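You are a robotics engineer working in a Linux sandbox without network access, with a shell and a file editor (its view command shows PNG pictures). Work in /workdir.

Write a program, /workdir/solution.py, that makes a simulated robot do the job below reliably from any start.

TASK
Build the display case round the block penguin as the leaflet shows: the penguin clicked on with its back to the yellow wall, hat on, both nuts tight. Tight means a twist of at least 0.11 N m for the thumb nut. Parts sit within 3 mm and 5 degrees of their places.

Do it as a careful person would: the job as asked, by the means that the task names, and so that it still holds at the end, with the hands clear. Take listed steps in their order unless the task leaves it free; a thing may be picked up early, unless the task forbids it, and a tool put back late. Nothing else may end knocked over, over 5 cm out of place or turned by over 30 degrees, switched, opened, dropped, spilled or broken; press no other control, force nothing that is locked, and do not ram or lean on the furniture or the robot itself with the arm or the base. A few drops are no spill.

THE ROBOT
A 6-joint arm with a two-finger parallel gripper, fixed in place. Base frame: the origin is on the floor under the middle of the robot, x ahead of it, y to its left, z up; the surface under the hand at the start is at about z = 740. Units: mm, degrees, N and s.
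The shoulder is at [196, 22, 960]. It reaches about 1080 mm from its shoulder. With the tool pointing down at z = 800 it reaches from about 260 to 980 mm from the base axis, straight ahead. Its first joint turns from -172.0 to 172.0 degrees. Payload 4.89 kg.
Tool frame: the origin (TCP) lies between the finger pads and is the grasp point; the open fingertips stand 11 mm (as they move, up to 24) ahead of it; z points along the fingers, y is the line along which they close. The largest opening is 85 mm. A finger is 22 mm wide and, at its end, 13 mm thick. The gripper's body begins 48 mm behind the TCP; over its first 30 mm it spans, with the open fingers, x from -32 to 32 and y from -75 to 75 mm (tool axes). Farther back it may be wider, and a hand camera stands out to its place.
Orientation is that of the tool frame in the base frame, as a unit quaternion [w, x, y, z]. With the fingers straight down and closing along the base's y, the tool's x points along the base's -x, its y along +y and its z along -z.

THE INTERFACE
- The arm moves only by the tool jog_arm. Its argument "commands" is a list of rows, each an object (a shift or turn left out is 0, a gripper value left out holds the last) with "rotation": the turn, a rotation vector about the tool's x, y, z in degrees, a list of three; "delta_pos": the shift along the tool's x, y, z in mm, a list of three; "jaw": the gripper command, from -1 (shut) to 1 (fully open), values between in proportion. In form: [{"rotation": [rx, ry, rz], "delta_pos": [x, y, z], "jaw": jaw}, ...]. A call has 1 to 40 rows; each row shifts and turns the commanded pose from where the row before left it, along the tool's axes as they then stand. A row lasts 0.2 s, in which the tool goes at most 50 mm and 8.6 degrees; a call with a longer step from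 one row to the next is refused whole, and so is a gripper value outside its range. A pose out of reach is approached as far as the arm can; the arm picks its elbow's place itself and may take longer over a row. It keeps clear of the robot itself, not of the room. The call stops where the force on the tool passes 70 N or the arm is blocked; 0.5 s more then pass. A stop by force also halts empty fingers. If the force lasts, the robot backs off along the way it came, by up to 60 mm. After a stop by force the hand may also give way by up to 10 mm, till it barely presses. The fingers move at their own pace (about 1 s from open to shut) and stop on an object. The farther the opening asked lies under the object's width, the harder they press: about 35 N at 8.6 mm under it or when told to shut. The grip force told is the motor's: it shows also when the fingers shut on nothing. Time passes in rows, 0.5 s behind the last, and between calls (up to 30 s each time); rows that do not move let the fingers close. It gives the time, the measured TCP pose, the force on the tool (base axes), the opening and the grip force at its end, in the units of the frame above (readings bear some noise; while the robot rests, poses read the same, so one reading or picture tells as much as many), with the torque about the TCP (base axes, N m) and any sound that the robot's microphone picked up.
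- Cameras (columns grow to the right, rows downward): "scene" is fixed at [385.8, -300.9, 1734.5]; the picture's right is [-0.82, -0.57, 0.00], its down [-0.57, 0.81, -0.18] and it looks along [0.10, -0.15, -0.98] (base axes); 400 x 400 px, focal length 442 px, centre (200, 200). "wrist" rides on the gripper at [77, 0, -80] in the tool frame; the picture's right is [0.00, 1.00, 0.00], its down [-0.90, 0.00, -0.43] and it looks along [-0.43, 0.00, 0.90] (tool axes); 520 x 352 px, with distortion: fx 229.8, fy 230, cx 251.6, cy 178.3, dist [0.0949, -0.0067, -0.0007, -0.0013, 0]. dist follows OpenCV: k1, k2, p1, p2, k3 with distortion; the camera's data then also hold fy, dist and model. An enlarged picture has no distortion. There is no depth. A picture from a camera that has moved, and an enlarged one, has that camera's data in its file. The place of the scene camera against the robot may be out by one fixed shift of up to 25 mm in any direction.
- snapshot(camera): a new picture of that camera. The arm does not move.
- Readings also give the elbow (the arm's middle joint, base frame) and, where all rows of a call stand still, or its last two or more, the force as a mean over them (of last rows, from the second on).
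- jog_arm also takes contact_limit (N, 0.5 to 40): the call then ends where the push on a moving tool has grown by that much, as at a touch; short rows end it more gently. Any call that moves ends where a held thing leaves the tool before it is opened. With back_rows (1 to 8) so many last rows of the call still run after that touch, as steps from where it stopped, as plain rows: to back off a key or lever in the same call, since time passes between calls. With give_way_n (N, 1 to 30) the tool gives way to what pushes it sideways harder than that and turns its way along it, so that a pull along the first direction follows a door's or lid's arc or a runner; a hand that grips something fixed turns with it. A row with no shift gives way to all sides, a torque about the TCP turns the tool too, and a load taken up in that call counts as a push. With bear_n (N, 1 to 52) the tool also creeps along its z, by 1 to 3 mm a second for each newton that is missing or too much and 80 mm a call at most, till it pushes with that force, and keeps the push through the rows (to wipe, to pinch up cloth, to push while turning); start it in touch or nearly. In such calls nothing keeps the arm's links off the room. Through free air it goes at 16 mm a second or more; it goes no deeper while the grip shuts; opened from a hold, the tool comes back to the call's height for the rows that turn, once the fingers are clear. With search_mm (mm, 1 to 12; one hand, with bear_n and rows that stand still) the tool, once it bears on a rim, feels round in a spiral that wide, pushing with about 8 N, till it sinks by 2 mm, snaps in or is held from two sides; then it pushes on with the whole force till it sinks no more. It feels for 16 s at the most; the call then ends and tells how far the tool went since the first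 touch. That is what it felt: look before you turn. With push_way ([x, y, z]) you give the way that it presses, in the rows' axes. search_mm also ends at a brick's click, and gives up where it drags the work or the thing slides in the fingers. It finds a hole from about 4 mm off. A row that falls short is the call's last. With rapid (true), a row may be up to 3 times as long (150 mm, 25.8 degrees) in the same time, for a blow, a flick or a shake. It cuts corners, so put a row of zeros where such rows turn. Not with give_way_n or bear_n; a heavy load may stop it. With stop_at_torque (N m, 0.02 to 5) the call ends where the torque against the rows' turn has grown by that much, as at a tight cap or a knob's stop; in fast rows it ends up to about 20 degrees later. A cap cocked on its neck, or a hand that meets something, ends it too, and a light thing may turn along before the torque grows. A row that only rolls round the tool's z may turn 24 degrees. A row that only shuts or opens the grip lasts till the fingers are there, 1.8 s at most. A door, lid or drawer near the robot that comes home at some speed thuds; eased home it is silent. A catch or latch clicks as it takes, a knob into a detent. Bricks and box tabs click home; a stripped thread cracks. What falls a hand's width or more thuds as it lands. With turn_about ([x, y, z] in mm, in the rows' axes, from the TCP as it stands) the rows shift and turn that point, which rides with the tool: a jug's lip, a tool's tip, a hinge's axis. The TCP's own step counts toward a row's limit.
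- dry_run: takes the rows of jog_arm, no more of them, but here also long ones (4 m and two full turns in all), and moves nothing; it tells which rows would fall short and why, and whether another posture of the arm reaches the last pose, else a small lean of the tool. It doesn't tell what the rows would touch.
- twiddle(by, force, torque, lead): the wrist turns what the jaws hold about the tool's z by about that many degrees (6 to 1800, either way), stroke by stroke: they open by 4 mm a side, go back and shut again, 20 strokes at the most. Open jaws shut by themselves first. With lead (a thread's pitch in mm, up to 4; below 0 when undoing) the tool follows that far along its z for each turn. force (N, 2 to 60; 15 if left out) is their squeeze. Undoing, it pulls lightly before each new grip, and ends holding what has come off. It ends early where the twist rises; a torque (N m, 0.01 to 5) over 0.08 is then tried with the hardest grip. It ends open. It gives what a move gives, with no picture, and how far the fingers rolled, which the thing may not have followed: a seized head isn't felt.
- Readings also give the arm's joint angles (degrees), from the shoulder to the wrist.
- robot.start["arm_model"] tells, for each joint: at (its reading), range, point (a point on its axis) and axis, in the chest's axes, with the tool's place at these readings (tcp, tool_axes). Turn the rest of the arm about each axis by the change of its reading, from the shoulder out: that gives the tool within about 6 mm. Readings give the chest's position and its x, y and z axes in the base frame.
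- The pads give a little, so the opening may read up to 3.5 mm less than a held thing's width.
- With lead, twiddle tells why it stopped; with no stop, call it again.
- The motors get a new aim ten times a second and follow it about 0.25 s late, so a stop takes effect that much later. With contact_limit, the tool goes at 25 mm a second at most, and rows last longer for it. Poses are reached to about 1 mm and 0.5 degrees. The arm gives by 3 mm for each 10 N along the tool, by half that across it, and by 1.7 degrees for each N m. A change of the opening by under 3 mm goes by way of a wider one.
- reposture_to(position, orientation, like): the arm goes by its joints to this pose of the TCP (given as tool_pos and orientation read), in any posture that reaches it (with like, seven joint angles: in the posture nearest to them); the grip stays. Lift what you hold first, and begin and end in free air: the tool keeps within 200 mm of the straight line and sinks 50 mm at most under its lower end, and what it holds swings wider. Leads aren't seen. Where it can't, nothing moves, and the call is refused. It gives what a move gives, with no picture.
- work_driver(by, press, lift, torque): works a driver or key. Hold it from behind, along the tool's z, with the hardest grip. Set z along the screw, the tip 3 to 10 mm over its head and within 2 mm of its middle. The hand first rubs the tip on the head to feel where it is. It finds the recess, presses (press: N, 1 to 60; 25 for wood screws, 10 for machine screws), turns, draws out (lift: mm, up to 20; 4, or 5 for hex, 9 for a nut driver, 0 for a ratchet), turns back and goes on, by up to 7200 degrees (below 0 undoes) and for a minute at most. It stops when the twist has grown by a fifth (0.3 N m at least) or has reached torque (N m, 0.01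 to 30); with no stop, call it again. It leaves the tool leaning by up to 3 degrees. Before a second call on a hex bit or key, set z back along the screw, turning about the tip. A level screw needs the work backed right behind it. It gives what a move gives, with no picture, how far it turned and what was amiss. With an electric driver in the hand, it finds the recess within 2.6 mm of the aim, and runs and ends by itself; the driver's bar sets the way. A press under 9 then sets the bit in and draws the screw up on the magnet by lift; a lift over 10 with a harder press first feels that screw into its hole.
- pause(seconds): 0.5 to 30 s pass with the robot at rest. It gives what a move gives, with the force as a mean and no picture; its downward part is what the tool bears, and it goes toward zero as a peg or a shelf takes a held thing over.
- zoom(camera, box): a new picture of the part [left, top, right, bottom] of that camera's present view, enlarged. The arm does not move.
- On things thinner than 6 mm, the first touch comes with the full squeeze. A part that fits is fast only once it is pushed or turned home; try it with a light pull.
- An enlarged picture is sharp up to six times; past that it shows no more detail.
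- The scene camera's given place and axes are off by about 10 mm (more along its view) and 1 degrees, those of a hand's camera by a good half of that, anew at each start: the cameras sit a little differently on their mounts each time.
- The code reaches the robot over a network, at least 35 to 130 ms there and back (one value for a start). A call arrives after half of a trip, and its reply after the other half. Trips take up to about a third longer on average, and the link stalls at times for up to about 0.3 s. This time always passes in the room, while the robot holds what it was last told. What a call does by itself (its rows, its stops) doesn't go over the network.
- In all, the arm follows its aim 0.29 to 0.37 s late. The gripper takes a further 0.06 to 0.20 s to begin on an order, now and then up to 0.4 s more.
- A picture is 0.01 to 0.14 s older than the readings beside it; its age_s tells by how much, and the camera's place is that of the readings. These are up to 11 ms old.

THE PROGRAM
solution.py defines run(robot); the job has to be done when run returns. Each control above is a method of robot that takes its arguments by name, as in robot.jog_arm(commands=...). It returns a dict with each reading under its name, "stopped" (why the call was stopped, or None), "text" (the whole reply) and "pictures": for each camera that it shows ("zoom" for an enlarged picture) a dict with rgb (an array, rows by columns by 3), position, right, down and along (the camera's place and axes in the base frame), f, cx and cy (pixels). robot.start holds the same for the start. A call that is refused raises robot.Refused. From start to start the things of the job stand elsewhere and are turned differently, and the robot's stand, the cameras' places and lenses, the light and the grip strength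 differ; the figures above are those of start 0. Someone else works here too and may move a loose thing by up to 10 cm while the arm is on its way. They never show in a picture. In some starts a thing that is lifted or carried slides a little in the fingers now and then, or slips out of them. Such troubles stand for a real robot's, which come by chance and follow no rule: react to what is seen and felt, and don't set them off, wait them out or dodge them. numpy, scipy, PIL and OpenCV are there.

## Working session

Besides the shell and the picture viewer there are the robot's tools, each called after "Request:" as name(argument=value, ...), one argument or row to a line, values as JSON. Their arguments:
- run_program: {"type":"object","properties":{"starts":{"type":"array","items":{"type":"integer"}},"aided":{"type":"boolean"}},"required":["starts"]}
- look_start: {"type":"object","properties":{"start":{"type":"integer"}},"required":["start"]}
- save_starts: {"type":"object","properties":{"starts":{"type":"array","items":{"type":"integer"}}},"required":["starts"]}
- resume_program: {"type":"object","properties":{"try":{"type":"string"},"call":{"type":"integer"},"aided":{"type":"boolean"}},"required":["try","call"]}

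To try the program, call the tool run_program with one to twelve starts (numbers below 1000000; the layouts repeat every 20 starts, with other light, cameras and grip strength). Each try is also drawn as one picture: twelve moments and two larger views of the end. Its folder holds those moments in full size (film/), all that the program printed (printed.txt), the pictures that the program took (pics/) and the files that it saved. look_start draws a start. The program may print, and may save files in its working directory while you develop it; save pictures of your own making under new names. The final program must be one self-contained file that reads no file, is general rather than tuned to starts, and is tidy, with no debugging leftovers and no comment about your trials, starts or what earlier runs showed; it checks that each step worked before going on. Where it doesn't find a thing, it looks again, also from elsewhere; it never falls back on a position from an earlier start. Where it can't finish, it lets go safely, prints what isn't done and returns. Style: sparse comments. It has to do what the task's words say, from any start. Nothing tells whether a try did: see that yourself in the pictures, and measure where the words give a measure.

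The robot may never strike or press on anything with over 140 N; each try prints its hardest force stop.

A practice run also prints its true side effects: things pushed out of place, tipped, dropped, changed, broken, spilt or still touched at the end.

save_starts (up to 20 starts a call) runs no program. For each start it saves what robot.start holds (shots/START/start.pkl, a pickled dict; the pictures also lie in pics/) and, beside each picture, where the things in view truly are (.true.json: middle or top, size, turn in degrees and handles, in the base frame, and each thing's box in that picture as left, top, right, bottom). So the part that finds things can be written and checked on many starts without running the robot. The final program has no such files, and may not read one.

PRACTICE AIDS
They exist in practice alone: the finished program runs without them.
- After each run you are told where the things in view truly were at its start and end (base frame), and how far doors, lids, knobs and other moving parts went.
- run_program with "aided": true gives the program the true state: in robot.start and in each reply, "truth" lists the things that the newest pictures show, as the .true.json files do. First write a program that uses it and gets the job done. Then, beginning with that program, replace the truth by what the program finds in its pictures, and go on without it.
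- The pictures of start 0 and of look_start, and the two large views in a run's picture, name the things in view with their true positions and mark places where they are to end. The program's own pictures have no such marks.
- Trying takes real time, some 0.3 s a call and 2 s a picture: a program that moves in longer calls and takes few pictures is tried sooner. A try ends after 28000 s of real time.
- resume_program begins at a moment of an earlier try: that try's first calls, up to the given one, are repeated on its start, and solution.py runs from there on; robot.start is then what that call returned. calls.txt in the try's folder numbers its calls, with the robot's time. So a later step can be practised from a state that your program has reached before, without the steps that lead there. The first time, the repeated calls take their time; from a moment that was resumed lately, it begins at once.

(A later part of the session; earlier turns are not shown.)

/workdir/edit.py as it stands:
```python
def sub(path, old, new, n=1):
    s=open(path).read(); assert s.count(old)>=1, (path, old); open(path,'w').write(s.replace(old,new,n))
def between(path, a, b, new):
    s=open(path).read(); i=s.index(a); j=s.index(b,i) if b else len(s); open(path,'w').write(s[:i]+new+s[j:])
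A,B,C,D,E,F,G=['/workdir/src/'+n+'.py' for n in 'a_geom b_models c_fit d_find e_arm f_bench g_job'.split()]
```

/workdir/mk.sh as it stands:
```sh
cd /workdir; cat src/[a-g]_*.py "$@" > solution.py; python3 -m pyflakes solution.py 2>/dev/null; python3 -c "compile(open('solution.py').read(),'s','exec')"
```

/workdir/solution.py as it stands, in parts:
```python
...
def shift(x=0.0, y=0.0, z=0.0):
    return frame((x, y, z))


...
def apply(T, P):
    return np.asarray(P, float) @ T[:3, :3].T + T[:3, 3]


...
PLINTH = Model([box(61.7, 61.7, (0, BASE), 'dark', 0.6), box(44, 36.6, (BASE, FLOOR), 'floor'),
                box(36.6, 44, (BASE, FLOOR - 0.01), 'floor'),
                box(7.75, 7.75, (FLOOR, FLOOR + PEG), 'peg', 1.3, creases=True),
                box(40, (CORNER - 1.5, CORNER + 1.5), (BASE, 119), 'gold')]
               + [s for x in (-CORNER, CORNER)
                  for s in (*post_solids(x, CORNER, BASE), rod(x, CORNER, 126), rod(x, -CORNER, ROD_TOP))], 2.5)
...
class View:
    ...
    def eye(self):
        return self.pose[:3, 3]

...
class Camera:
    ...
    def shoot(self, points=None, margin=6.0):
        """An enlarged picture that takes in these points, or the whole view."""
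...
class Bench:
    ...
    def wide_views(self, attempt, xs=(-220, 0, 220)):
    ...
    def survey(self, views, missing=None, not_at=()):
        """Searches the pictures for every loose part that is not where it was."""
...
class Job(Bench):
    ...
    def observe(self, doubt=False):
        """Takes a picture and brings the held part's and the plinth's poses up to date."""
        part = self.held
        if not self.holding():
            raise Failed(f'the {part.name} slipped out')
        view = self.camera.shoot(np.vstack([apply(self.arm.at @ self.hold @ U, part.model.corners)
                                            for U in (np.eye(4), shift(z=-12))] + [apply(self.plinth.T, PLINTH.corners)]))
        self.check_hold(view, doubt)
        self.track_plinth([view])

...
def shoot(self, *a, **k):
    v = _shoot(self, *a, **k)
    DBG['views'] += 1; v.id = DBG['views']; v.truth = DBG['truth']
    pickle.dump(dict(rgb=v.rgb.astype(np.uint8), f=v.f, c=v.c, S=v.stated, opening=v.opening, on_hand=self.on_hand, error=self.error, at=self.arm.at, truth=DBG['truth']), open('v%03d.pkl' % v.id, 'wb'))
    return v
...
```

```bash
cd /workdir && cat src/c_fit.py src/d_find.py; sh mk.sh; awk 'length>120{print FILENAME": "FNR": "$0}' src/*.py; grep -n "self.best=" solution.py
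```

```text
# ---------------------------------------------------------------- pictures and edge fitting

class View:
    """A wrist picture, with the hand's pose and the camera's corrected mount."""

    def __init__(self, picture, camera, opening):
        self.camera, self.opening = camera, opening
        self.rgb = np.asarray(picture['rgb'], np.float32)
        self.smooth = cv2.GaussianBlur(self.rgb, (0, 0), 0.7)
        self.f, self.c = picture['f'], np.array([picture['cx'], picture['cy']]) - 0.5
        self.stated = stated_pose(picture)

    @property
    def hand(self):
        return self.stated @ inv(self.camera.on_hand)

    @property
    def pose(self):
        return self.stated @ self.camera.error

    @property
    def eye(self):
        return self.pose[:3, 3]

    def project(self, P):
        X = apply(inv(self.pose), P)
        return X[..., :2] / np.maximum(X[..., 2:], 1e-3) * self.f + self.c

    def rays(self, uv):
        d = (np.asarray(uv, float) - self.c) / self.f
        return np.concatenate([d, np.ones_like(d[..., :1])], -1) @ self.pose[:3, :3].T

    def on_plane(self, uv, z):
        d = self.rays(uv)
        return self.eye + d * (z - self.eye[2]) / d[..., 2:]

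    def inside(self, uv, margin=2):
        h, w = self.rgb.shape[:2]
        return (uv.min(-1) > margin) & (uv[..., 0] < w - 1 - margin) & (uv[..., 1] < h - 1 - margin)

    def unhidden(self, P, others=()):
        free = np.ones(len(P), bool)
        for model, T in [(hand_model(round(self.opening), False), self.hand), *others]:
            free &= model.cast(apply(inv(T), self.eye), apply(inv(T), P), 0.6).min(1) > 1
        return free


def stated_pose(picture):
    u, _, vt = np.linalg.svd(np.array([picture['right'], picture['down'], picture['along']], float).T)
    return frame(picture['position'], u @ vt)


def sample(image, uv):
    uv = uv.astype(np.float32)
    return cv2.remap(image, uv[..., 0], uv[..., 1], cv2.INTER_LINEAR, borderMode=cv2.BORDER_REPLICATE)


def visible_edges(model, T, view, others, ground):
    """Edge points to be seen: index, outward direction and the colour step (zero if unknown)."""
    eye = apply(inv(T), view.eye)
    S = model.samples
    ray = unit(S[:, :3] - eye)
    front1, front2 = (ray * S[:, 6:9]).sum(1) < 0, (ray * S[:, 9:12]).sum(1) < 0
    outline = front1 != front2
    crease = front1 & front2 & (S[:, 13] > 0) & ((S[:, 6:9] * S[:, 9:12]).sum(1) < 0.5)
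    index = np.flatnonzero((outline | crease) & view.inside(view.project(apply(T, S[:, :3])), 4)
                           & (np.abs((ray * S[:, 3:6]).sum(1)) < 0.995))
    S, ray, outline = S[index], ray[index], outline[index]
    P, own = S[:, :3], S[:, 12].astype(int)
    out = unit(np.cross(ray, S[:, 3:6]))
    out *= np.sign((out * (S[:, 6:9] + S[:, 9:12])).sum(1) + 1e-9)[:, None]
    inner, outer = model.cast(eye, P - 0.03 * out), model.cast(eye, P + 0.03 * out)
    reach = np.linalg.norm(P - eye, axis=1)
    keep = np.isfinite(inner.min(1)) & (inner.argmin(1) == own) & ((outer.min(1) - 1) * reach > -0.8)
    behind = np.where(np.isfinite(outer.min(1)), model.colours[outer.argmin(1)], ground or '')
    apart = (np.minimum(outer.min(1), 9) - 1) * reach > 1.5
    step = np.array([colour_step(a, b) for a, b in zip(model.colours[own], behind)]).reshape(-1, 3)
    step[~outline] = 0
    keep &= step.any(1) | ((S[:, 13] > 0) & (apart | ~outline)) | ((behind == '') & outline)
    keep &= view.unhidden(apply(T, P), others)
    return index[keep], out[keep], step[keep]


class Profiles:
    """The edge strength across each visible model edge, and how a change of pose moves it."""

    def __init__(self, model, T, view, reach, pivot, others, ground):
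        self.index, out, step = visible_edges(model, T, view, others, ground)
        S = model.samples[self.index]
        to_camera = inv(view.pose) @ T
        X = apply(to_camera, S[:, :3])
        uv = view.project(apply(T, S[:, :3]))
        along = unit(view.project(apply(T, S[:, :3] + 0.1 * S[:, 3:6])) - uv)
        normal = along[:, ::-1] * [1, -1]
        normal *= np.sign(((view.project(apply(T, S[:, :3] + 0.1 * out)) - uv) * normal).sum(1))[:, None]
        self.pixel = X[:, 2] / view.f
        self.uv, self.normal = uv, normal
        g = np.c_[normal, -(normal * X[:, :2]).sum(1) / X[:, 2]]
        h = g @ (to_camera @ pivot)[:3, :3]
        self.J = np.c_[h, np.radians(np.cross(apply(inv(pivot), S[:, :3]), h)), -g, -np.radians(np.cross(X, g))]
        self.offsets = np.linspace(-reach, reach, 81)
        if not len(S):
            self.strength = np.zeros((0, 81))
            return
        at = uv[:, None] + normal[:, None] * (self.offsets / self.pixel[:, None])[..., None]
        half = np.maximum(0.7, reach / 60 / self.pixel)[:, None, None] * normal[:, None]
        change = sum(sample(view.smooth, at - half + k * along[:, None])
                     - sample(view.smooth, at + half + k * along[:, None]) for k in (-2, 0, 2)) / 3
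        known = step.any(1)[:, None]
        strength = np.where(known, np.maximum((change * step[:, None]).sum(2), 0), np.linalg.norm(change, axis=2))
        self.strength = strength * view.inside(at, 1)


class Fit:
    def __init__(self, T, share, count):
        """count model edge points, that share of the visible ones, lie on picture edges at the pose T."""
        self.T, self.share, self.count = T, share, count

    def good(self, share=0.6, count=25):
        return self.share >= share and self.count >= count

    def merit(self):
        return self.share * self.count


def best_shift(J, strength, offsets, sigma):
    """The pose change that lays most edges on strong picture edges, by a shrinking random search."""
    rng = np.random.default_rng(0)
    cell = offsets[1] - offsets[0]
    score = strength / (0.5 * strength.max(1, keepdims=True) + 0.5 * strength + 5)
    rows = np.arange(len(J))
    pool, spread = np.zeros((1, 6)), np.minimum(sigma, 0.5 * offsets[-1] / (np.sqrt((J ** 2).mean(0)) + 1e-9))
    for width, count in ((5, 2500), (5, 800), (3, 800), (3, 600), (1, 500), (1, 400)):
        table = ndimage.uniform_filter1d(ndimage.maximum_filter1d(score, width, axis=1), 3, axis=1)
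        table = np.pad(table, ((0, 0), (1, 1)))
        pool = np.vstack([pool, pool[rng.integers(len(pool), size=count)] + rng.normal(size=(count, 6)) * spread])
        at = np.clip(np.rint((pool @ J.T - offsets[0]) / cell).astype(int) + 1, 0, table.shape[1] - 1)
        total = table[rows, at].mean(1) - 0.002 * ((pool / sigma) ** 2).sum(1)
        pool, spread = pool[np.argsort(-total)[:12]], spread * 0.5
    return pool[0]


def nearest_peaks(strength, offsets, expected, width):
    left, mid, right = strength[:, :-2], strength[:, 1:-1], strength[:, 2:]
    peak = (mid >= left) & (mid > right) & (mid > 3)
    where = offsets[1:-1] + (offsets[1] - offsets[0]) * 0.5 * (right - left) / np.maximum(2 * mid - left - right, 1e-6)
    merit = peak * mid * np.exp(-0.5 * ((where - expected[:, None]) / width[:, None]) ** 2)
    rows, k = np.arange(len(mid)), merit.argmax(1)
    return where[rows, k], np.where(merit[rows, k] > 0.05, mid[rows, k], 0)


def fit_edges(model, T, views, sigma, reach=3.0, pivot=np.eye(4), others=(), ground='board', calibrate=False):
    """Fits the model's pose to the pictures. sigma bounds shift and turn in the pivot's axes."""
    sigma = np.maximum(sigma, 1e-3)
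    prior, camera, tight = T, views[0].camera, 0.25
    free = 12 if calibrate else 6
    weight0 = 1 / np.r_[sigma, 6, 6, 6, 1, 1, 1][:free] ** 2
    stages = [(reach, True)] * (reach > 1.6) + [(reach / 2.5, True)] * (reach > 5)
    stages += [(min(reach, 2.0), False), (1.2, False)]
    for span, search in stages:
        sets = [Profiles(model, T, v, span, pivot, others, ground) for v in views]
        J, strength, pixel = [np.concatenate([getattr(s, k) for s in sets]) for k in ('J', 'strength', 'pixel')]
        if len(J) < 8:
            return Fit(T, 0.0, 0)
        offsets, J = sets[0].offsets, J[:, :free]
        D, E = inv(pivot) @ inv(T) @ prior @ pivot, inv(camera.error)
        home = np.r_[D[:3, 3], rotvec(D), E[:3, 3], rotvec(E)][:free]
        delta = np.zeros(free)
        if search and not calibrate:
            few = slice(None, None, len(J) // 500 + 1)
            delta[:6] = best_shift(J[few], strength[few], offsets, sigma)
        first = span / 2 if calibrate else max(span / 6, 0.4)
        for width in np.geomspace(first, tight if span < 2.1 else first / 2, 6):
            width = np.hypot(width, 0.4 * pixel)
            where, height = nearest_peaks(strength, offsets, J @ delta, 1.5 * width)
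            miss = (where - J @ delta) / width
            w = height / (height + 12) / (1 + miss ** 2) ** 2 / (0.3 ** 2 + pixel ** 2)
            H = J.T @ (J * w[:, None]) + np.diag(weight0)
            delta = np.linalg.solve(H, J.T @ (w * where) + weight0 * home)
        T = T @ pivot @ frame(delta[:3], rot(delta[3:6])) @ inv(pivot)
        if calibrate:
            camera.error = camera.error @ frame(delta[6:9], rot(delta[9:]))
    hit = (height > 4) & (np.abs(where - J @ delta) < np.hypot(1.4 * tight, 0.7 * pixel))
    return Fit(T, hit.mean(), int(hit.sum()))


# ---------------------------------------------------------------- finding things by colour

SHADES = dict(dark=0, gold=1, hole=1, red=2, wood=3, board=4, floor=4, white=4, peg=4, metal=5, pane=6)
TELLING = np.array([1, 1, 1, 1, 0.3, 0.3, 1])


def ramp(x, zero, one):
    return np.clip((x - zero) / (one - zero), 0, 1)


def guess_white(view):
    pixels = view.smooth[::4, ::4].reshape(-1, 3)
    pixels = pixels[pixels.sum(1) > np.median(pixels.sum(1))]
    tint = np.ptp(pixels, axis=1) / pixels.max(1)
    return np.median(pixels[tint < np.percentile(tint, 40)], axis=0)


def silhouette(view, points, grow=0):
    mask = np.zeros(view.rgb.shape[:2], np.uint8)
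    points = points[apply(inv(view.pose), points)[:, 2] > 5]
    if len(points) > 2:
        hull = cv2.convexHull(np.rint(np.clip(view.project(points), -4000, 4000)).astype(np.int32))
        cv2.fillConvexPoly(mask, hull, 1)
        if grow:
            cv2.polylines(mask, [hull], True, 1, 2 * grow + 1)
    return mask > 0


class Shades:
    """How much each pixel looks like each material, and where that is not owed to known things."""

    def __init__(self, view, white, known=(), held=()):
        self.view, self.blurs = view, {}
        c = view.smooth / white
        level = c.max(2) + 0.03
        warm, red = (c[..., 0] - c[..., 2]) / level, (c[..., 0] - c[..., 1]) / level
        plain, lit = ramp(np.abs(warm), 0.2, 0.1), ramp(level, 0.42, 0.6)
        cyan = cv2.blur(0.41 * warm - red, (3, 3))
        grey = np.log(c.mean(2) + 0.05)
        slope = np.tensordot([1j, 1], np.gradient(grey - cv2.GaussianBlur(grey, (0, 0), 2.5)), 1)
        grain = ndimage.uniform_filter(slope ** 2 / (np.abs(slope) ** 2 + 0.012 ** 2), int(view.f / 40) | 1)
        self.grain = (grain / (np.abs(grain) + 1e-6)).astype(np.complex64).ravel()
        self.maps = np.array([
            (1 - lit) * ramp(warm, 0.5, 0.3),
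            ramp(warm, 0.36, 0.5) * ramp(red, 0.45, 0.33) * ramp(level, 0.12, 0.25),
            ramp(red, 0.25, 0.42),
            ramp(warm, 0.1, 0.2) * ramp(warm, 0.6, 0.45) * ramp(level, 0.3, 0.5),
            plain * lit,
            ramp(np.abs(warm), 0.3, 0.2) * ramp(level, 0.2, 0.35) * ramp(np.abs(grain), 0.1, 0.5),
            ramp(level, 0.3, 0.45) * ramp(warm, 0.3, 0.2) * ramp(cyan - np.median(cyan), 0.007, 0.017)], np.float32)
        self.open = np.ones_like(self.maps)
        solids = [(apply(T, s.points), s.colour) for model, T in known for s in model.solids]
        for P, colour in sorted(solids, key=lambda s: s[0][:, 2].max() + 999 * (s[1] == 'pane')):
            if colour != 'pane':
                self.open[:, silhouette(view, P)] = np.ptp(P[:, 2]) < 30
            near = silhouette(view, P, int(4 * view.f / np.linalg.norm(P[0] - view.eye)) + 1)
            self.open[SHADES[colour], near] = 0
            self.open[SHADES['metal'], near] *= colour == 'pane'
            if colour == 'floor':  # in shadow it comes close to dark
                self.maps[SHADES['dark'], near] *= ramp(level[near], 0.34, 0.24)
        for model, T in [(hand_model(round(view.opening), False), view.hand), *held]:
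            for s in model.solids:
                self.open[:, silhouette(view, apply(T, s.points), 3)] = 0
        self.open[:, [0, -1]] = self.open[:, :, [0, -1]] = 0
        self.maps *= self.open

    def blurred(self, shade, size):
        if (shade, size) not in self.blurs:
            self.blurs[shade, size] = cv2.blur(self.maps[shade], (size, size)).ravel()
        return self.blurs[shade, size]

    def pixels(self, X):
        h, w = self.open.shape[1:]
        scale = self.view.f / np.maximum(X[..., 2], 1)
        u, v = (np.clip(X[..., k] * scale + self.view.c[k] + 0.5, 0, n - 1).astype(int) for k, n in enumerate((w, h)))
        return v * w + u


def match_board(shades, middle):
    """Matches the plain board, its racks and the wood round it to the picture laid flat."""
    cell = 5.0
    plan = lattice(np.arange(-66, 67) * cell, np.arange(-37, 38) * cell)
    inset = (BOARD_HALF - np.abs(plan[..., :2])).min(2)
    pattern = np.where(inset < 0, -1, np.where(inset < 30, 1, 0.2))
    to_rack = RACKS.depth(plan.reshape(-1, 3) + [0, 0, 5])[:, RACKS.colours == 'wood'].min(1).reshape(inset.shape)
    pattern = np.where(to_rack < 2.5, -4, np.where(to_rack < 16, 2.4, pattern))
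    ground = lattice(np.arange(-126, 127) * cell, np.arange(-97, 98) * cell)
    plain = (shades.maps[SHADES['board']] - shades.maps[SHADES['wood']]).ravel()
    found = []
    for yaw in range(0, 360, 3):
        T = shift(*middle) @ turn(z=yaw)
        flat = plain[shades.pixels(apply(inv(shades.view.pose) @ T, ground))]
        _, score, _, at = cv2.minMaxLoc(cv2.matchTemplate(flat, pattern.astype(np.float32), cv2.TM_CCORR))
        found.append((score / np.abs(pattern).sum(), T @ shift(*(np.array(at) - 60) * cell)))
    return max(found, key=lambda f: f[0])


class Appearance:
    """A model's surface points with their shades, and for many ways of seeing it their weights and a rim round it."""

    def __init__(self, model):
        spacing = np.sqrt(len(model.surface(model.radius / 8)[0]) / 400) * model.radius / 8
        points, normals, colours = model.surface(spacing)
        z, angle = np.linspace(-0.995, 0.995, 160), np.arange(160) * 2.39996
        self.ways = np.c_[np.sqrt(1 - z ** 2) * np.cos(angle), np.sqrt(1 - z ** 2) * np.sin(angle), z]
        eyes = model.centre + 9 * model.radius * self.ways
        weights = np.array([np.maximum(normals @ way, 0) * (model.cast(eye, points + 0.1 * normals).min(1) > 1)
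                            for way, eye in zip(self.ways, eyes)], np.float32)
        self.points, self.shade = points.astype(np.float32), np.array([SHADES[c] for c in colours])
        which = np.unique(colours, return_inverse=True)[1]
        weights *= TELLING[self.shade] / np.sqrt(np.bincount(which, weights.mean(0))[which] + 0.1)
        weights *= (self.shade != SHADES['metal']) | (np.abs(normals[:, 2]) < 0.5)
        self.weights, self.main = weights, np.bincount(self.shade, weights.sum(0)).argmax()
        self.rims = np.array([self.rim(model, way) for way in self.ways], np.float32)

    @staticmethod
    def rim(model, way, count=24):
        across = unit(np.cross(way, [0.6, 0.8, 0]))
        loop = model.corners[ConvexHull(model.corners @ np.c_[across, np.cross(way, across)]).vertices]
        sides = np.roll(loop, -1, 0) - loop
        ends = np.cumsum(np.linalg.norm(np.cross(sides, way), axis=1))
        at = np.interp((np.arange(count) + 0.5) / count * ends[-1], np.r_[0, ends], np.arange(len(loop) + 1))
        k = at.astype(int)
        return loop[k] + sides[k] * (at - k)[:, None] + unit(np.cross(sides[k], way)) * (4 + model.radius / 15)


appearance = functools.cache(Appearance)


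def likeness(model, poses, shades):
    """For each pose, how well the colours agree with the model and end round it (0 to 1)."""
    if len(poses) > 3000:
        return np.concatenate([likeness(model, poses[i:i + 3000], shades) for i in range(0, len(poses), 3000)])
    look = appearance(model)
    agree, seen, whole, spill = np.zeros((4, len(poses)))
    for s in shades:
        M = (inv(s.view.pose) @ poses).astype(np.float32)
        R, p = M[:, :3, :3].transpose(0, 2, 1), M[:, None, :3, 3]
        centre = model.centre @ R + p[:, 0]
        way = (np.einsum('nij,nj->ni', R, -centre) @ look.ways.T).argmax(1)
        at = s.pixels(look.points @ R + p)
        value, w = s.maps.ravel()[at + look.shade * s.grain.size], look.weights[way]
        if model is POST:  # it is told by the lines that run along it
            axis = unit(R[:, 2, :2] - centre[:, :2] / centre[:, 2:] * R[:, 2, 2:]) @ [1, -1j]
            value = value * np.maximum(-(s.grain[at] * axis[:, None].astype(np.complex64) ** 2).real, 0) ** 2
        if model is PENGUIN:  # its beak and feet tell how it lies
            value = value - 3 * (look.shade != SHADES['gold']) * s.maps[SHADES['gold']].ravel()[at]
        shown = (w * s.open.ravel()[at + look.shade * s.grain.size]).sum(1)
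        agree, seen, whole = agree + (w * value).sum(1), seen + shown, whole + w.sum(1) / len(shades)
        spill += shown * s.maps[look.main].ravel()[s.pixels(look.rims[way] @ R + p)].mean(1)
    return (agree - 0.7 * spill) / np.maximum(seen, 0.7 * whole)


def polish(model, T, shades, sigma, rounds=6):
    """The best pose near T by a shrinking random search; sigma is in the base's axes."""
    rng = np.random.default_rng(0)
    pool, sigma = T[None], np.array(sigma, float)
    for _ in range(rounds):
        tries = pool[rng.integers(len(pool), size=200)]
        steps = rng.normal(size=(200, 6)) * sigma
        centres = tries[:, :3, :3] @ model.centre + tries[:, :3, 3] + steps[:, :3]
        tries[:, :3, :3] = rot(steps[:, 3:]) @ tries[:, :3, :3]
        tries[:, :3, 3] = centres - tries[:, :3, :3] @ model.centre
        pool = np.vstack([pool, tries])
        score = likeness(model, pool, shades)
        pool, sigma = pool[np.argsort(-score)[:8]], sigma * 0.65
    return score.max(), pool[0]


def search(model, attitudes, spots, shades, count, tilt=0.0):
    """The best few different poses, with the model's middle over one of the spots (on their ground)."""
    main, poses = appearance(model).main, []
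    for R in attitudes:
        middles = spots + [0, 0, ((model.centre - model.corners) @ R[2]).max()]
        promise = np.zeros(len(spots))
        for s in shades:
            size = int(model.radius * s.view.f / np.linalg.norm(spots.mean(0) - s.view.eye)) + 1
            promise += s.blurred(main, size)[s.pixels(apply(inv(s.view.pose), middles))]
        middles = middles[np.argsort(-promise)[:min(int((promise > 0.05).sum()), 30000 // len(attitudes))]]
        poses.append(np.tile(frame(R=R), (len(middles), 1, 1)))
        poses[-1][:, :3, 3] = middles - R @ model.centre
    poses, found, step = np.vstack(poses), [], model.radius / 10
    score = likeness(model, poses, shades) if len(poses) else []
    while len(found) < count and len(poses):
        T = poses[score.argmax()]
        found.append(polish(model, T, shades, [step, step, 1 + tilt / 3, tilt, tilt, 8]))
        apart = np.linalg.norm((poses - T) @ [*model.centre, 1], axis=1) > 0.6 * model.radius
        apart |= (poses[:, :3, :3] * T[:3, :3]).sum((1, 2)) < 2.7
        poses, score = poses[apart], score[apart]
    return sorted(found, key=lambda f: -f[0])
src/f_bench.py: 337:             self.survey(self.wide_views(attempt, range(-440, 441, 220) if part.fallen else (-220, 0, 220)), part, not_at)
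src/g_job.py: 292:                                             for U in (np.eye(4), shift(z=-12))] + [apply(self.plinth.T, PLINTH.corners)]))
```

```bash
cd /workdir && python3 - <<'EOF'
from edit import *
sub(F,"""            self.survey(self.wide_views(attempt, range(-440, 441, 220) if part.fallen else (-220, 0, 220)), part, not_at)
""","""            side = 440 if part.fallen else 220
            self.survey(self.wide_views(attempt, range(-side, side + 1, 220)), part, not_at)
""")
sub(G,"""        view = self.camera.shoot(np.vstack([apply(self.arm.at @ self.hold @ U, part.model.corners)
                                            for U in (np.eye(4), shift(z=-12))] + [apply(self.plinth.T, PLINTH.corners)]))
""","""        held = [apply(self.arm.at @ self.hold @ shift(z=z), part.model.corners) for z in (0, -12)]
        view = self.camera.shoot(np.vstack([*held, apply(self.plinth.T, PLINTH.corners)]))
""")
EOF
sh mk.sh; awk 'length>120' solution.py; wc -l solution.py; grep -n -i -e "truth" -e "open(" -e "pickle" -e "time\." solution.py; rm -rf src_038; cp -r src src_038
```

```text
1769 solution.py
```

Request:
run_program(
  starts=[53,54,55,56,57,58,59,60,61,62],
  aided=false,
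)

```text
start 53: the program ran to its end; ended at 1052 s after 389 calls; force stops 0; side effects: none; picture: runs/038_start53/film.png
truly, at the start (base frame, mm): case plinth middle [584.0, -408.0, 815.0], turned -136.0 degrees; corner post middle [416.0, -507.0, 798.0], turned -136.0 degrees; corner post middle [365.0, -555.0, 798.0], turned -136.0 degrees; acrylic pane middle [692.0, -231.0, 797.0], turned -136.0 degrees; acrylic pane middle [730.0, -271.0, 797.0], turned -136.0 degrees; acrylic pane middle [768.0, -311.0, 797.0], turned -136.0 degrees; case lid middle [547.0, -641.0, 761.0], turned -151.0 degrees; block penguin middle [683.0, -566.0, 786.0], turned -86.0 degrees; red bobble hat middle [759.0, -181.0, 760.0], turned -43.0 degrees; thumb nut middle [712.0, -455.0, 755.0], turned -151.0 degrees; thumb nut middle [619.0, -238.0, 755.0], turned -88.0 degrees; folded yellow t-shirt middle [258.0, -760.0, 771.0], turned -134.0 degrees; folded yellow t-shirt middle [268.0, -764.0, 750.0], turned -136.0 degrees; case work board middle [622.0, -448.0, 754.0], turned -136.0 degrees
truly, at the end (base frame, mm): case plinth middle [585.0, -407.0, 815.0], turned -137.0 degrees; corner post middle [587.0, -342.0, 818.0], turned -47.0 degrees; corner post middle [519.0, -406.0, 818.0], turned -47.0 degrees; acrylic pane middle [554.0, -374.0, 817.0], turned 43.0 degrees; case lid middle [585.0, -407.0, 881.0], turned 44.0 degrees; thumb nut middle [586.0, -342.0, 880.0], turned -174.0 degrees; thumb nut middle [519.0, -405.0, 880.0], turned -150.0 degrees; case work board middle [623.0, -448.0, 754.0], turned -136.0 degrees
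The case is built.

start 54: the program ran to its end; ended at 1112 s after 376 calls; force stops 0; side effects: none; picture: runs/038_start54/film.png
truly, at the start (base frame, mm): case plinth middle [474.0, -525.0, 815.0], turned 149.0 degrees; corner post middle [244.0, -470.0, 798.0], turned -135.0 degrees; corner post middle [194.0, -520.0, 798.0], turned -135.0 degrees; acrylic pane middle [514.0, -188.0, 797.0], turned -135.0 degrees; acrylic pane middle [553.0, -227.0, 797.0], turned -135.0 degrees; acrylic pane middle [591.0, -266.0, 797.0], turned -135.0 degrees; case lid middle [310.0, -657.0, 761.0], turned 155.0 degrees; block penguin middle [352.0, -308.0, 786.0], turned 144.0 degrees; red bobble hat middle [537.0, -354.0, 760.0], turned 131.0 degrees; thumb nut middle [294.0, -365.0, 755.0], turned 38.0 degrees; thumb nut middle [671.0, -378.0, 755.0], turned 62.0 degrees; case work board middle [449.0, -407.0, 754.0], turned -135.0 degrees
truly, at the end (base frame, mm): case plinth middle [474.0, -525.0, 815.0], turned 149.0 degrees; corner post middle [538.0, -510.0, 818.0], turned -31.0 degrees; corner post middle [459.0, -462.0, 818.0], turned -32.0 degrees; acrylic pane middle [498.0, -486.0, 817.0], turned -31.0 degrees; acrylic pane middle [435.0, -502.0, 817.0], turned -121.0 degrees; case lid middle [475.0, -526.0, 881.0], turned 148.0 degrees; block penguin middle [476.0, -522.0, 811.0], turned 149.0 degrees; thumb nut middle [538.0, -510.0, 880.0], turned -90.0 degrees; thumb nut middle [459.0, -462.0, 880.0], turned -50.0 degrees; case work board middle [449.0, -407.0, 754.0], turned -135.0 degrees; case leaflet middle [702.0, -605.0, 873.0], turned -129.0 degrees
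The case is built.

start 55: the program ran to its end; ended at 1090 s after 376 calls; force stops 0; side effects: none; picture: runs/038_start55/film.png
truly, at the start (base frame, mm): case plinth middle [420.0, -262.0, 815.0], turned -136.0 degrees; corner post middle [253.0, -362.0, 798.0], turned -136.0 degrees; corner post middle [203.0, -411.0, 798.0], turned -136.0 degrees; acrylic pane middle [525.0, -84.0, 797.0], turned -136.0 degrees; acrylic pane middle [564.0, -123.0, 797.0], turned -136.0 degrees; acrylic pane middle [602.0, -162.0, 797.0], turned -136.0 degrees; case lid middle [336.0, -531.0, 761.0], turned 49.0 degrees; block penguin middle [277.0, -313.0, 786.0], turned 141.0 degrees; red bobble hat middle [661.0, -332.0, 758.0], turned -54.0 degrees; thumb nut middle [626.0, -276.0, 755.0], turned -24.0 degrees; thumb nut middle [500.0, -157.0, 755.0], turned -45.0 degrees; case work board middle [458.0, -301.0, 754.0], turned -136.0 degrees
truly, at the end (base frame, mm): case plinth middle [420.0, -261.0, 815.0], turned -136.0 degrees; corner post middle [421.0, -196.0, 818.0], turned -45.0 degrees; corner post middle [355.0, -260.0, 818.0], turned -46.0 degrees; acrylic pane middle [387.0, -294.0, 817.0], turned -46.0 degrees; case lid middle [420.0, -261.0, 881.0], turned -135.0 degrees; thumb nut middle [355.0, -261.0, 880.0], turned -157.0 degrees; thumb nut middle [421.0, -196.0, 880.0], turned -2.0 degrees; case work board middle [458.0, -301.0, 754.0], turned -136.0 degrees
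The case is built.

start 56: the program ran to its end; ended at 1122 s after 401 calls; force stops 0; side effects: none; picture: runs/038_start56/film.png
truly, at the start (base frame, mm): case plinth middle [556.0, -363.0, 815.0], turned 128.0 degrees; corner post middle [306.0, -395.0, 798.0], turned -137.0 degrees; corner post middle [255.0, -442.0, 798.0], turned -137.0 degrees; acrylic pane middle [587.0, -124.0, 797.0], turned -137.0 degrees; acrylic pane middle [624.0, -164.0, 797.0], turned -137.0 degrees; acrylic pane middle [661.0, -205.0, 797.0], turned -137.0 degrees; case lid middle [367.0, -507.0, 761.0], turned 118.0 degrees; block penguin middle [340.0, -362.0, 786.0], turned -54.0 degrees; red bobble hat middle [355.0, -255.0, 757.0], turned -126.0 degrees; thumb nut middle [421.0, -290.0, 755.0], turned -62.0 degrees; thumb nut middle [480.0, -248.0, 755.0], turned -170.0 degrees; folded yellow t-shirt middle [152.0, -654.0, 771.0], turned -134.0 degrees; folded yellow t-shirt middle [162.0, -658.0, 750.0], turned -136.0 degrees; crumpled yellow t-shirt middle [354.0, -832.0, 773.0]
truly, at the end (base frame, mm): case plinth middle [555.0, -363.0, 815.0], turned 129.0 degrees; corner post middle [620.0, -370.0, 818.0], turned -50.0 degrees; corner post middle [563.0, -298.0, 818.0], turned -52.0 degrees; acrylic pane middle [591.0, -334.0, 817.0], turned -52.0 degrees; acrylic pane middle [527.0, -327.0, 817.0], turned -141.0 degrees; acrylic pane middle [584.0, -399.0, 817.0], turned 38.0 degrees; case lid middle [555.0, -363.0, 881.0], turned 38.0 degrees; block penguin middle [559.0, -360.0, 811.0], turned 129.0 degrees; thumb nut middle [620.0, -370.0, 880.0], turned -116.0 degrees; thumb nut middle [563.0, -298.0, 880.0], turned 114.0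 degrees; case work board middle [513.0, -339.0, 754.0], turned -137.0 degrees; case leaflet middle [631.0, -627.0, 873.0], turned -135.0 degrees
The case is built.

start 57: the program ran to its end; ended at 1051 s after 380 calls; force stops 0; side effects: none; picture: runs/038_start57/film.png
truly, at the start (base frame, mm): case plinth middle [531.0, -340.0, 815.0], turned -113.0 degrees; corner post middle [325.0, -408.0, 798.0], turned -133.0 degrees; corner post middle [277.0, -459.0, 798.0], turned -133.0 degrees; acrylic pane middle [585.0, -117.0, 797.0], turned -133.0 degrees; acrylic pane middle [625.0, -155.0, 797.0], turned -133.0 degrees; acrylic pane middle [665.0, -192.0, 797.0], turned -133.0 degrees; case lid middle [472.0, -518.0, 761.0], turned 156.0 degrees; block penguin middle [607.0, -433.0, 786.0], turned 46.0 degrees; red bobble hat middle [489.0, -141.0, 758.0], turned 23.0 degrees; thumb nut middle [376.0, -367.0, 755.0], turned -44.0 degrees; thumb nut middle [605.0, -45.0, 755.0], turned -129.0 degrees; case work board middle [528.0, -337.0, 754.0], turned -133.0 degrees
truly, at the end (base frame, mm): case plinth middle [530.0, -340.0, 815.0], turned -113.0 degrees; corner post middle [506.0, -279.0, 818.0], turned -23.0 degrees; case lid middle [530.0, -339.0, 881.0], turned 67.0 degrees; thumb nut middle [506.0, -279.0, 880.0], turned -125.0 degrees; thumb nut middle [470.0, -364.0, 880.0], turned 89.0 degrees; case work board middle [528.0, -337.0, 754.0], turned -133.0 degrees; case leaflet middle [734.0, -560.0, 873.0], turned -137.0 degrees
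The case is built.

start 58: the program ran to its end; ended at 1328 s after 496 calls; force stops 0; side effects: none; picture: runs/038_start58/film.png
truly, at the start (base frame, mm): case plinth middle [350.0, -421.0, 815.0], turned 39.0 degrees; corner post middle [223.0, -470.0, 798.0], turned -137.0 degrees; corner post middle [171.0, -518.0, 798.0], turned -137.0 degrees; acrylic pane middle [503.0, -199.0, 797.0], turned -137.0 degrees; acrylic pane middle [540.0, -240.0, 797.0], turned -137.0 degrees; acrylic pane middle [578.0, -280.0, 797.0], turned -137.0 degrees; case lid middle [323.0, -623.0, 761.0], turned -133.0 degrees; block penguin middle [606.0, -393.0, 786.0], turned -6.0 degrees; red bobble hat middle [386.0, -525.0, 760.0], turned 16.0 degrees; thumb nut middle [485.0, -360.0, 755.0], turned 137.0 degrees; thumb nut middle [530.0, -468.0, 755.0], turned -176.0 degrees; case work board middle [430.0, -415.0, 754.0], turned -137.0 degrees
truly, at the end (base frame, mm): case plinth middle [350.0, -420.0, 815.0], turned 39.0 degrees; corner post middle [414.0, -426.0, 818.0], turned -50.0 degrees; acrylic pane middle [378.0, -456.0, 817.0], turned -141.0 degrees; acrylic pane middle [385.0, -391.0, 817.0], turned -51.0 degrees; case lid middle [349.0, -420.0, 881.0], turned 129.0 degrees; block penguin middle [352.0, -423.0, 811.0], turned 39.0 degrees; thumb nut middle [343.0, -485.0, 880.0], turned 127.0 degrees; thumb nut middle [414.0, -427.0, 880.0], turned -69.0 degrees; case work board middle [430.0, -415.0, 754.0], turned -137.0 degrees; case leaflet middle [705.0, -606.0, 873.0], turned -123.0 degrees
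The case is built.

start 59: the program ran to its end; ended at 1193 s after 438 calls; force stops 0; side effects: none; picture: runs/038_start59/film.png
truly, at the start (base frame, mm): case plinth middle [397.0, -443.0, 815.0], turned 47.0 degrees; corner post middle [193.0, -504.0, 798.0], turned -136.0 degrees; corner post middle [143.0, -552.0, 798.0], turned -136.0 degrees; acrylic pane middle [469.0, -228.0, 797.0], turned -136.0 degrees; acrylic pane middle [507.0, -267.0, 797.0], turned -136.0 degrees; acrylic pane middle [545.0, -307.0, 797.0], turned -136.0 degrees; case lid middle [366.0, -624.0, 761.0], turned -123.0 degrees; block penguin middle [191.0, -603.0, 786.0], turned 115.0 degrees; red bobble hat middle [569.0, -453.0, 760.0], turned -82.0 degrees; thumb nut middle [244.0, -572.0, 755.0], turned -41.0 degrees; thumb nut middle [231.0, -521.0, 755.0], turned -65.0 degrees
truly, at the end (base frame, mm): case plinth middle [397.0, -443.0, 815.0], turned 48.0 degrees; corner post middle [400.0, -508.0, 818.0], turned -42.0 degrees; corner post middle [462.0, -439.0, 818.0], turned -43.0 degrees; acrylic pane middle [431.0, -473.0, 817.0], turned -132.0 degrees; acrylic pane middle [428.0, -409.0, 817.0], turned -42.0 degrees; case lid middle [397.0, -442.0, 881.0], turned 138.0 degrees; block penguin middle [400.0, -445.0, 811.0], turned 47.0 degrees; thumb nut middle [462.0, -440.0, 880.0], turned -130.0 degrees; thumb nut middle [400.0, -508.0, 880.0], turned -22.0 degrees; case work board middle [400.0, -444.0, 754.0], turned -136.0 degrees; case leaflet middle [679.0, -594.0, 873.0], turned -133.0 degrees
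The case is built.

start 60: the program ran to its end; ended at 1237 s after 443 calls; force stops 0; side effects: none; picture: runs/038_start60/film.png
truly, at the start (base frame, mm): case plinth middle [463.0, -407.0, 815.0], turned 133.0 degrees; corner post middle [296.0, -499.0, 798.0], turned -135.0 degrees; corner post middle [246.0, -548.0, 798.0], turned -135.0 degrees; acrylic pane middle [567.0, -218.0, 797.0], turned -135.0 degrees; acrylic pane middle [606.0, -257.0, 797.0], turned -135.0 degrees; acrylic pane middle [644.0, -296.0, 797.0], turned -135.0 degrees; case lid middle [361.0, -682.0, 761.0], turned -147.0 degrees; block penguin middle [386.0, -505.0, 786.0], turned -123.0 degrees; red bobble hat middle [589.0, -480.0, 760.0], turned 12.0 degrees; thumb nut middle [370.0, -326.0, 747.0], turned 141.0 degrees; thumb nut middle [337.0, -440.0, 755.0], turned -36.0 degrees; folded yellow t-shirt middle [117.0, -760.0, 771.0], turned -134.0 degrees; folded yellow t-shirt middle [127.0, -764.0, 750.0], turned -136.0 degrees
truly, at the end (base frame, mm): case plinth middle [464.0, -407.0, 815.0], turned 133.0 degrees; corner post middle [466.0, -342.0, 818.0], turned -45.0 degrees; acrylic pane middle [433.0, -374.0, 817.0], turned 43.0 degrees; case lid middle [464.0, -407.0, 881.0], turned 133.0 degrees; thumb nut middle [467.0, -342.0, 880.0], turned 89.0 degrees; thumb nut middle [529.0, -409.0, 880.0], turned 64.0 degrees; case work board middle [501.0, -436.0, 754.0], turned -135.0 degrees; case leaflet middle [748.0, -634.0, 873.0], turned -136.0 degrees
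The case is built.

start 61: the program ran to its end; ended at 1223 s after 445 calls; force stops 0; side effects: none; picture: runs/038_start61/film.png
truly, at the start (base frame, mm): case plinth middle [467.0, -387.0, 815.0], turned -56.0 degrees; corner post middle [345.0, -496.0, 798.0], turned -139.0 degrees; corner post middle [292.0, -542.0, 798.0], turned -139.0 degrees; acrylic pane middle [634.0, -234.0, 797.0], turned -139.0 degrees; acrylic pane middle [670.0, -275.0, 797.0], turned -139.0 degrees; acrylic pane middle [706.0, -317.0, 797.0], turned -139.0 degrees; case lid middle [390.0, -664.0, 761.0], turned 116.0 degrees; block penguin middle [627.0, -518.0, 786.0], turned -21.0 degrees; red bobble hat middle [586.0, -636.0, 757.0], turned 130.0 degrees; thumb nut middle [438.0, -519.0, 755.0], turned 51.0 degrees; thumb nut middle [732.0, -491.0, 755.0], turned -18.0 degrees; folded yellow t-shirt middle [188.0, -760.0, 771.0], turned -134.0 degrees; folded yellow t-shirt middle [197.0, -764.0, 750.0], turned -136.0 degrees
truly, at the end (base frame, mm): case plinth middle [467.0, -386.0, 815.0], turned -55.0 degrees; corner post middle [403.0, -374.0, 818.0], turned -55.0 degrees; corner post middle [456.0, -451.0, 818.0], turned -56.0 degrees; acrylic pane middle [430.0, -412.0, 817.0], turned 125.0 degrees; acrylic pane middle [441.0, -349.0, 817.0], turned -146.0 degrees; case lid middle [468.0, -387.0, 881.0], turned 35.0 degrees; block penguin middle [464.0, -389.0, 811.0], turned -56.0 degrees; thumb nut middle [456.0, -450.0, 880.0], turned 40.0 degrees; thumb nut middle [403.0, -375.0, 880.0], turned -102.0 degrees; case work board middle [554.0, -447.0, 754.0], turned -139.0 degrees; case leaflet middle [777.0, -671.0, 873.0],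 turned -138.0 degrees
lid: the lid is not seen where it was
The case is built.

start 62: the program ran to its end; ended at 1146 s after 424 calls; force stops 0; side effects: none; picture: runs/038_start62/film.png
truly, at the start (base frame, mm): case plinth middle [500.0, -394.0, 815.0], turned -135.0 degrees; corner post middle [334.0, -497.0, 798.0], turned -135.0 degrees; corner post middle [285.0, -547.0, 798.0], turned -135.0 degrees; acrylic pane middle [603.0, -214.0, 797.0], turned -135.0 degrees; acrylic pane middle [642.0, -253.0, 797.0], turned -135.0 degrees; acrylic pane middle [681.0, -292.0, 797.0], turned -135.0 degrees; case lid middle [429.0, -683.0, 761.0], turned -173.0 degrees; block penguin middle [622.0, -554.0, 786.0], turned 116.0 degrees; red bobble hat middle [558.0, -477.0, 760.0], turned 30.0 degrees; thumb nut middle [498.0, -530.0, 755.0], turned 16.0 degrees; thumb nut middle [725.0, -233.0, 755.0], turned -129.0 degrees
truly, at the end (base frame, mm): case plinth middle [500.0, -393.0, 815.0], turned -135.0 degrees; corner post middle [500.0, -328.0, 818.0], turned -44.0 degrees; corner post middle [435.0, -393.0, 818.0], turned -46.0 degrees; case lid middle [500.0, -393.0, 881.0], turned 45.0 degrees; thumb nut middle [500.0, -328.0, 880.0], turned 65.0 degrees; thumb nut middle [435.0, -393.0, 880.0], turned 75.0 degrees; case work board middle [539.0, -433.0, 754.0], turned -135.0 degrees
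right nut: stopped in row 7: the held thing left the tool; the commanded pose is now the measured one
The case is built.
```

View /workdir/runs/038_start53/film.png

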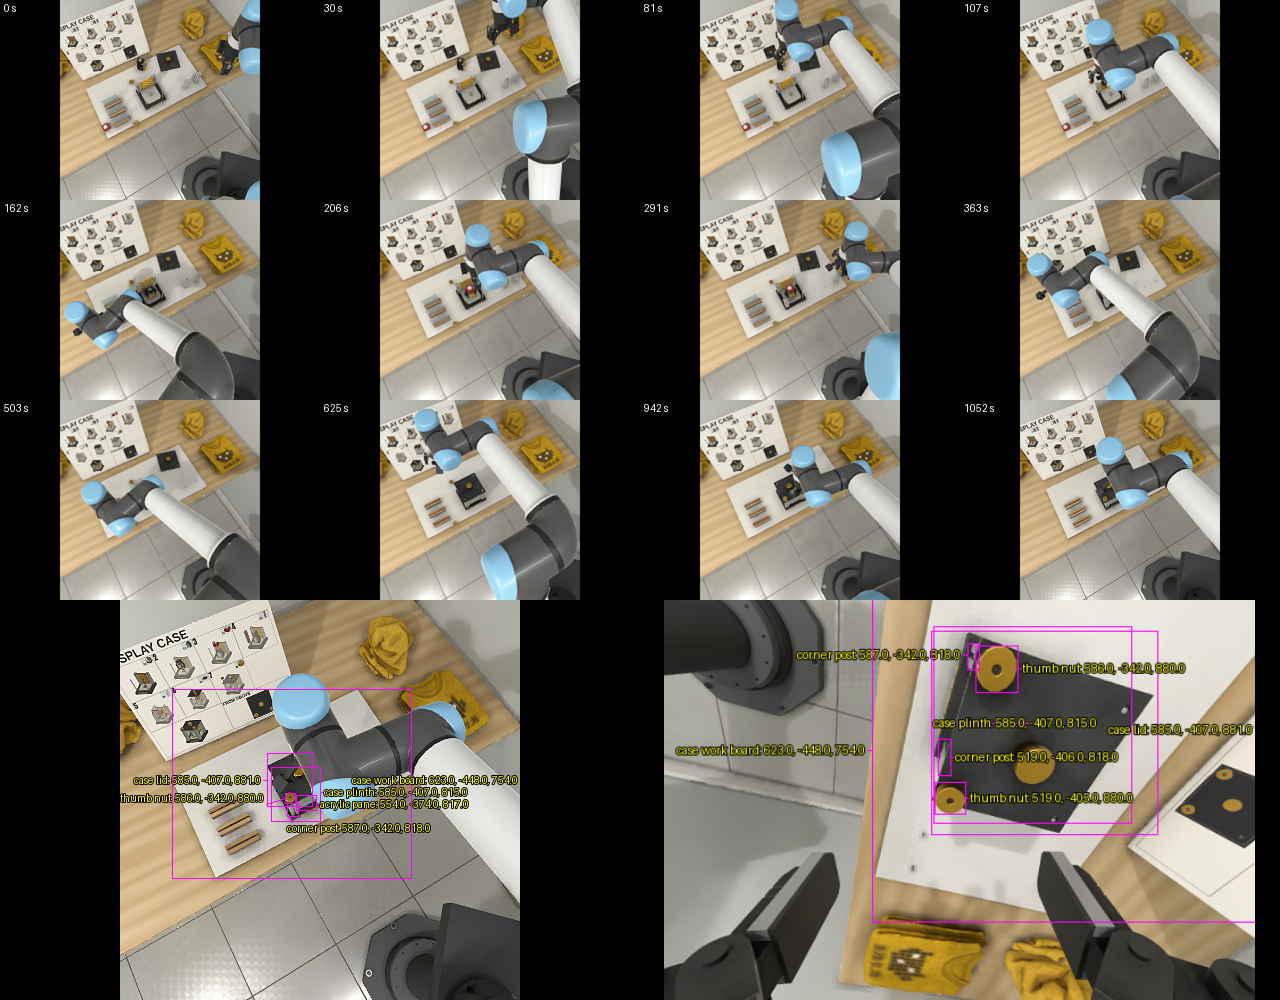

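```bash
cd /workdir && ls runs/038_start53 runs/038_start53/film; ls runs/038_start53/pics | tail -5; tail -12 runs/038_start53/calls.txt | cut -c1-260; grep -c twiddle runs/038_*/calls.txt
```

```text
runs/038_start53:
calls.txt
film
film.png
pics
printed.txt
solution.py

runs/038_start53/film:
00_0s.png
01_30s.png
02_81s.png
03_107s.png
04_162s.png
05_206s.png
06_291s.png
07_363s.png
08_503s.png
09_625s.png
10_942s.png
11_1052s.png
422_zoom.png
435_zoom.json
435_zoom.png
438_zoom.json
438_zoom.png
378 943.0 s jog_arm
379 1004.2 s twiddle
380 1005.6 s jog_arm
381 1040.6 s twiddle
382 1042.6 s jog_arm
383 1044.0 s jog_arm
384 1045.7 s jog_arm
385 1045.7 s zoom
386 1046.6 s jog_arm
387 1050.0 s jog_arm
388 1050.1 s zoom
389 1051.5 s jog_arm
runs/038_start53/calls.txt:6
runs/038_start54/calls.txt:6
runs/038_start55/calls.txt:6
runs/038_start56/calls.txt:6
runs/038_start57/calls.txt:6
runs/038_start58/calls.txt:6
runs/038_start59/calls.txt:6
runs/038_start60/calls.txt:6
runs/038_start61/calls.txt:6
runs/038_start62/calls.txt:6
```

```bash
cd /workdir && cat > mont.py <<'EOF'
import sys,glob,cv2,numpy as np
tiles=[]
for d in sorted(sum([glob.glob(f'runs/{r}*') for r in sys.argv[1:]],[])):
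    fs=sorted(glob.glob(d+'/pics/*_zoom.png'),key=lambda f:int(f.split('/')[-1].split('_')[0]))
    def red(f):
        im=cv2.imread(f).astype(float);b,g,r=im[...,0],im[...,1],im[...,2]
        return ((r>2.0*g)&(r>2.0*b)&(r>60)).mean()
    k=max(i for i,f in enumerate(fs) if red(f)>0.006)
    row=[]
    for f in (fs[k],fs[-1]):
        im=cv2.resize(cv2.imread(f),(390,264),interpolation=cv2.INTER_AREA)
        cv2.putText(im,d.split('_')[-1]+' '+f.split('/')[-1][:3],(4,16),0,0.55,(0,255,255),2);row.append(im)
    tiles.append(np.hstack(row))
if len(tiles)%2: tiles.append(0*tiles[0])
cv2.imwrite('v/m.png',np.vstack([np.hstack(tiles[i:i+2]) for i in range(0,len(tiles),2)]))
EOF
python3 mont.py 038
```

```text
(no output)
```

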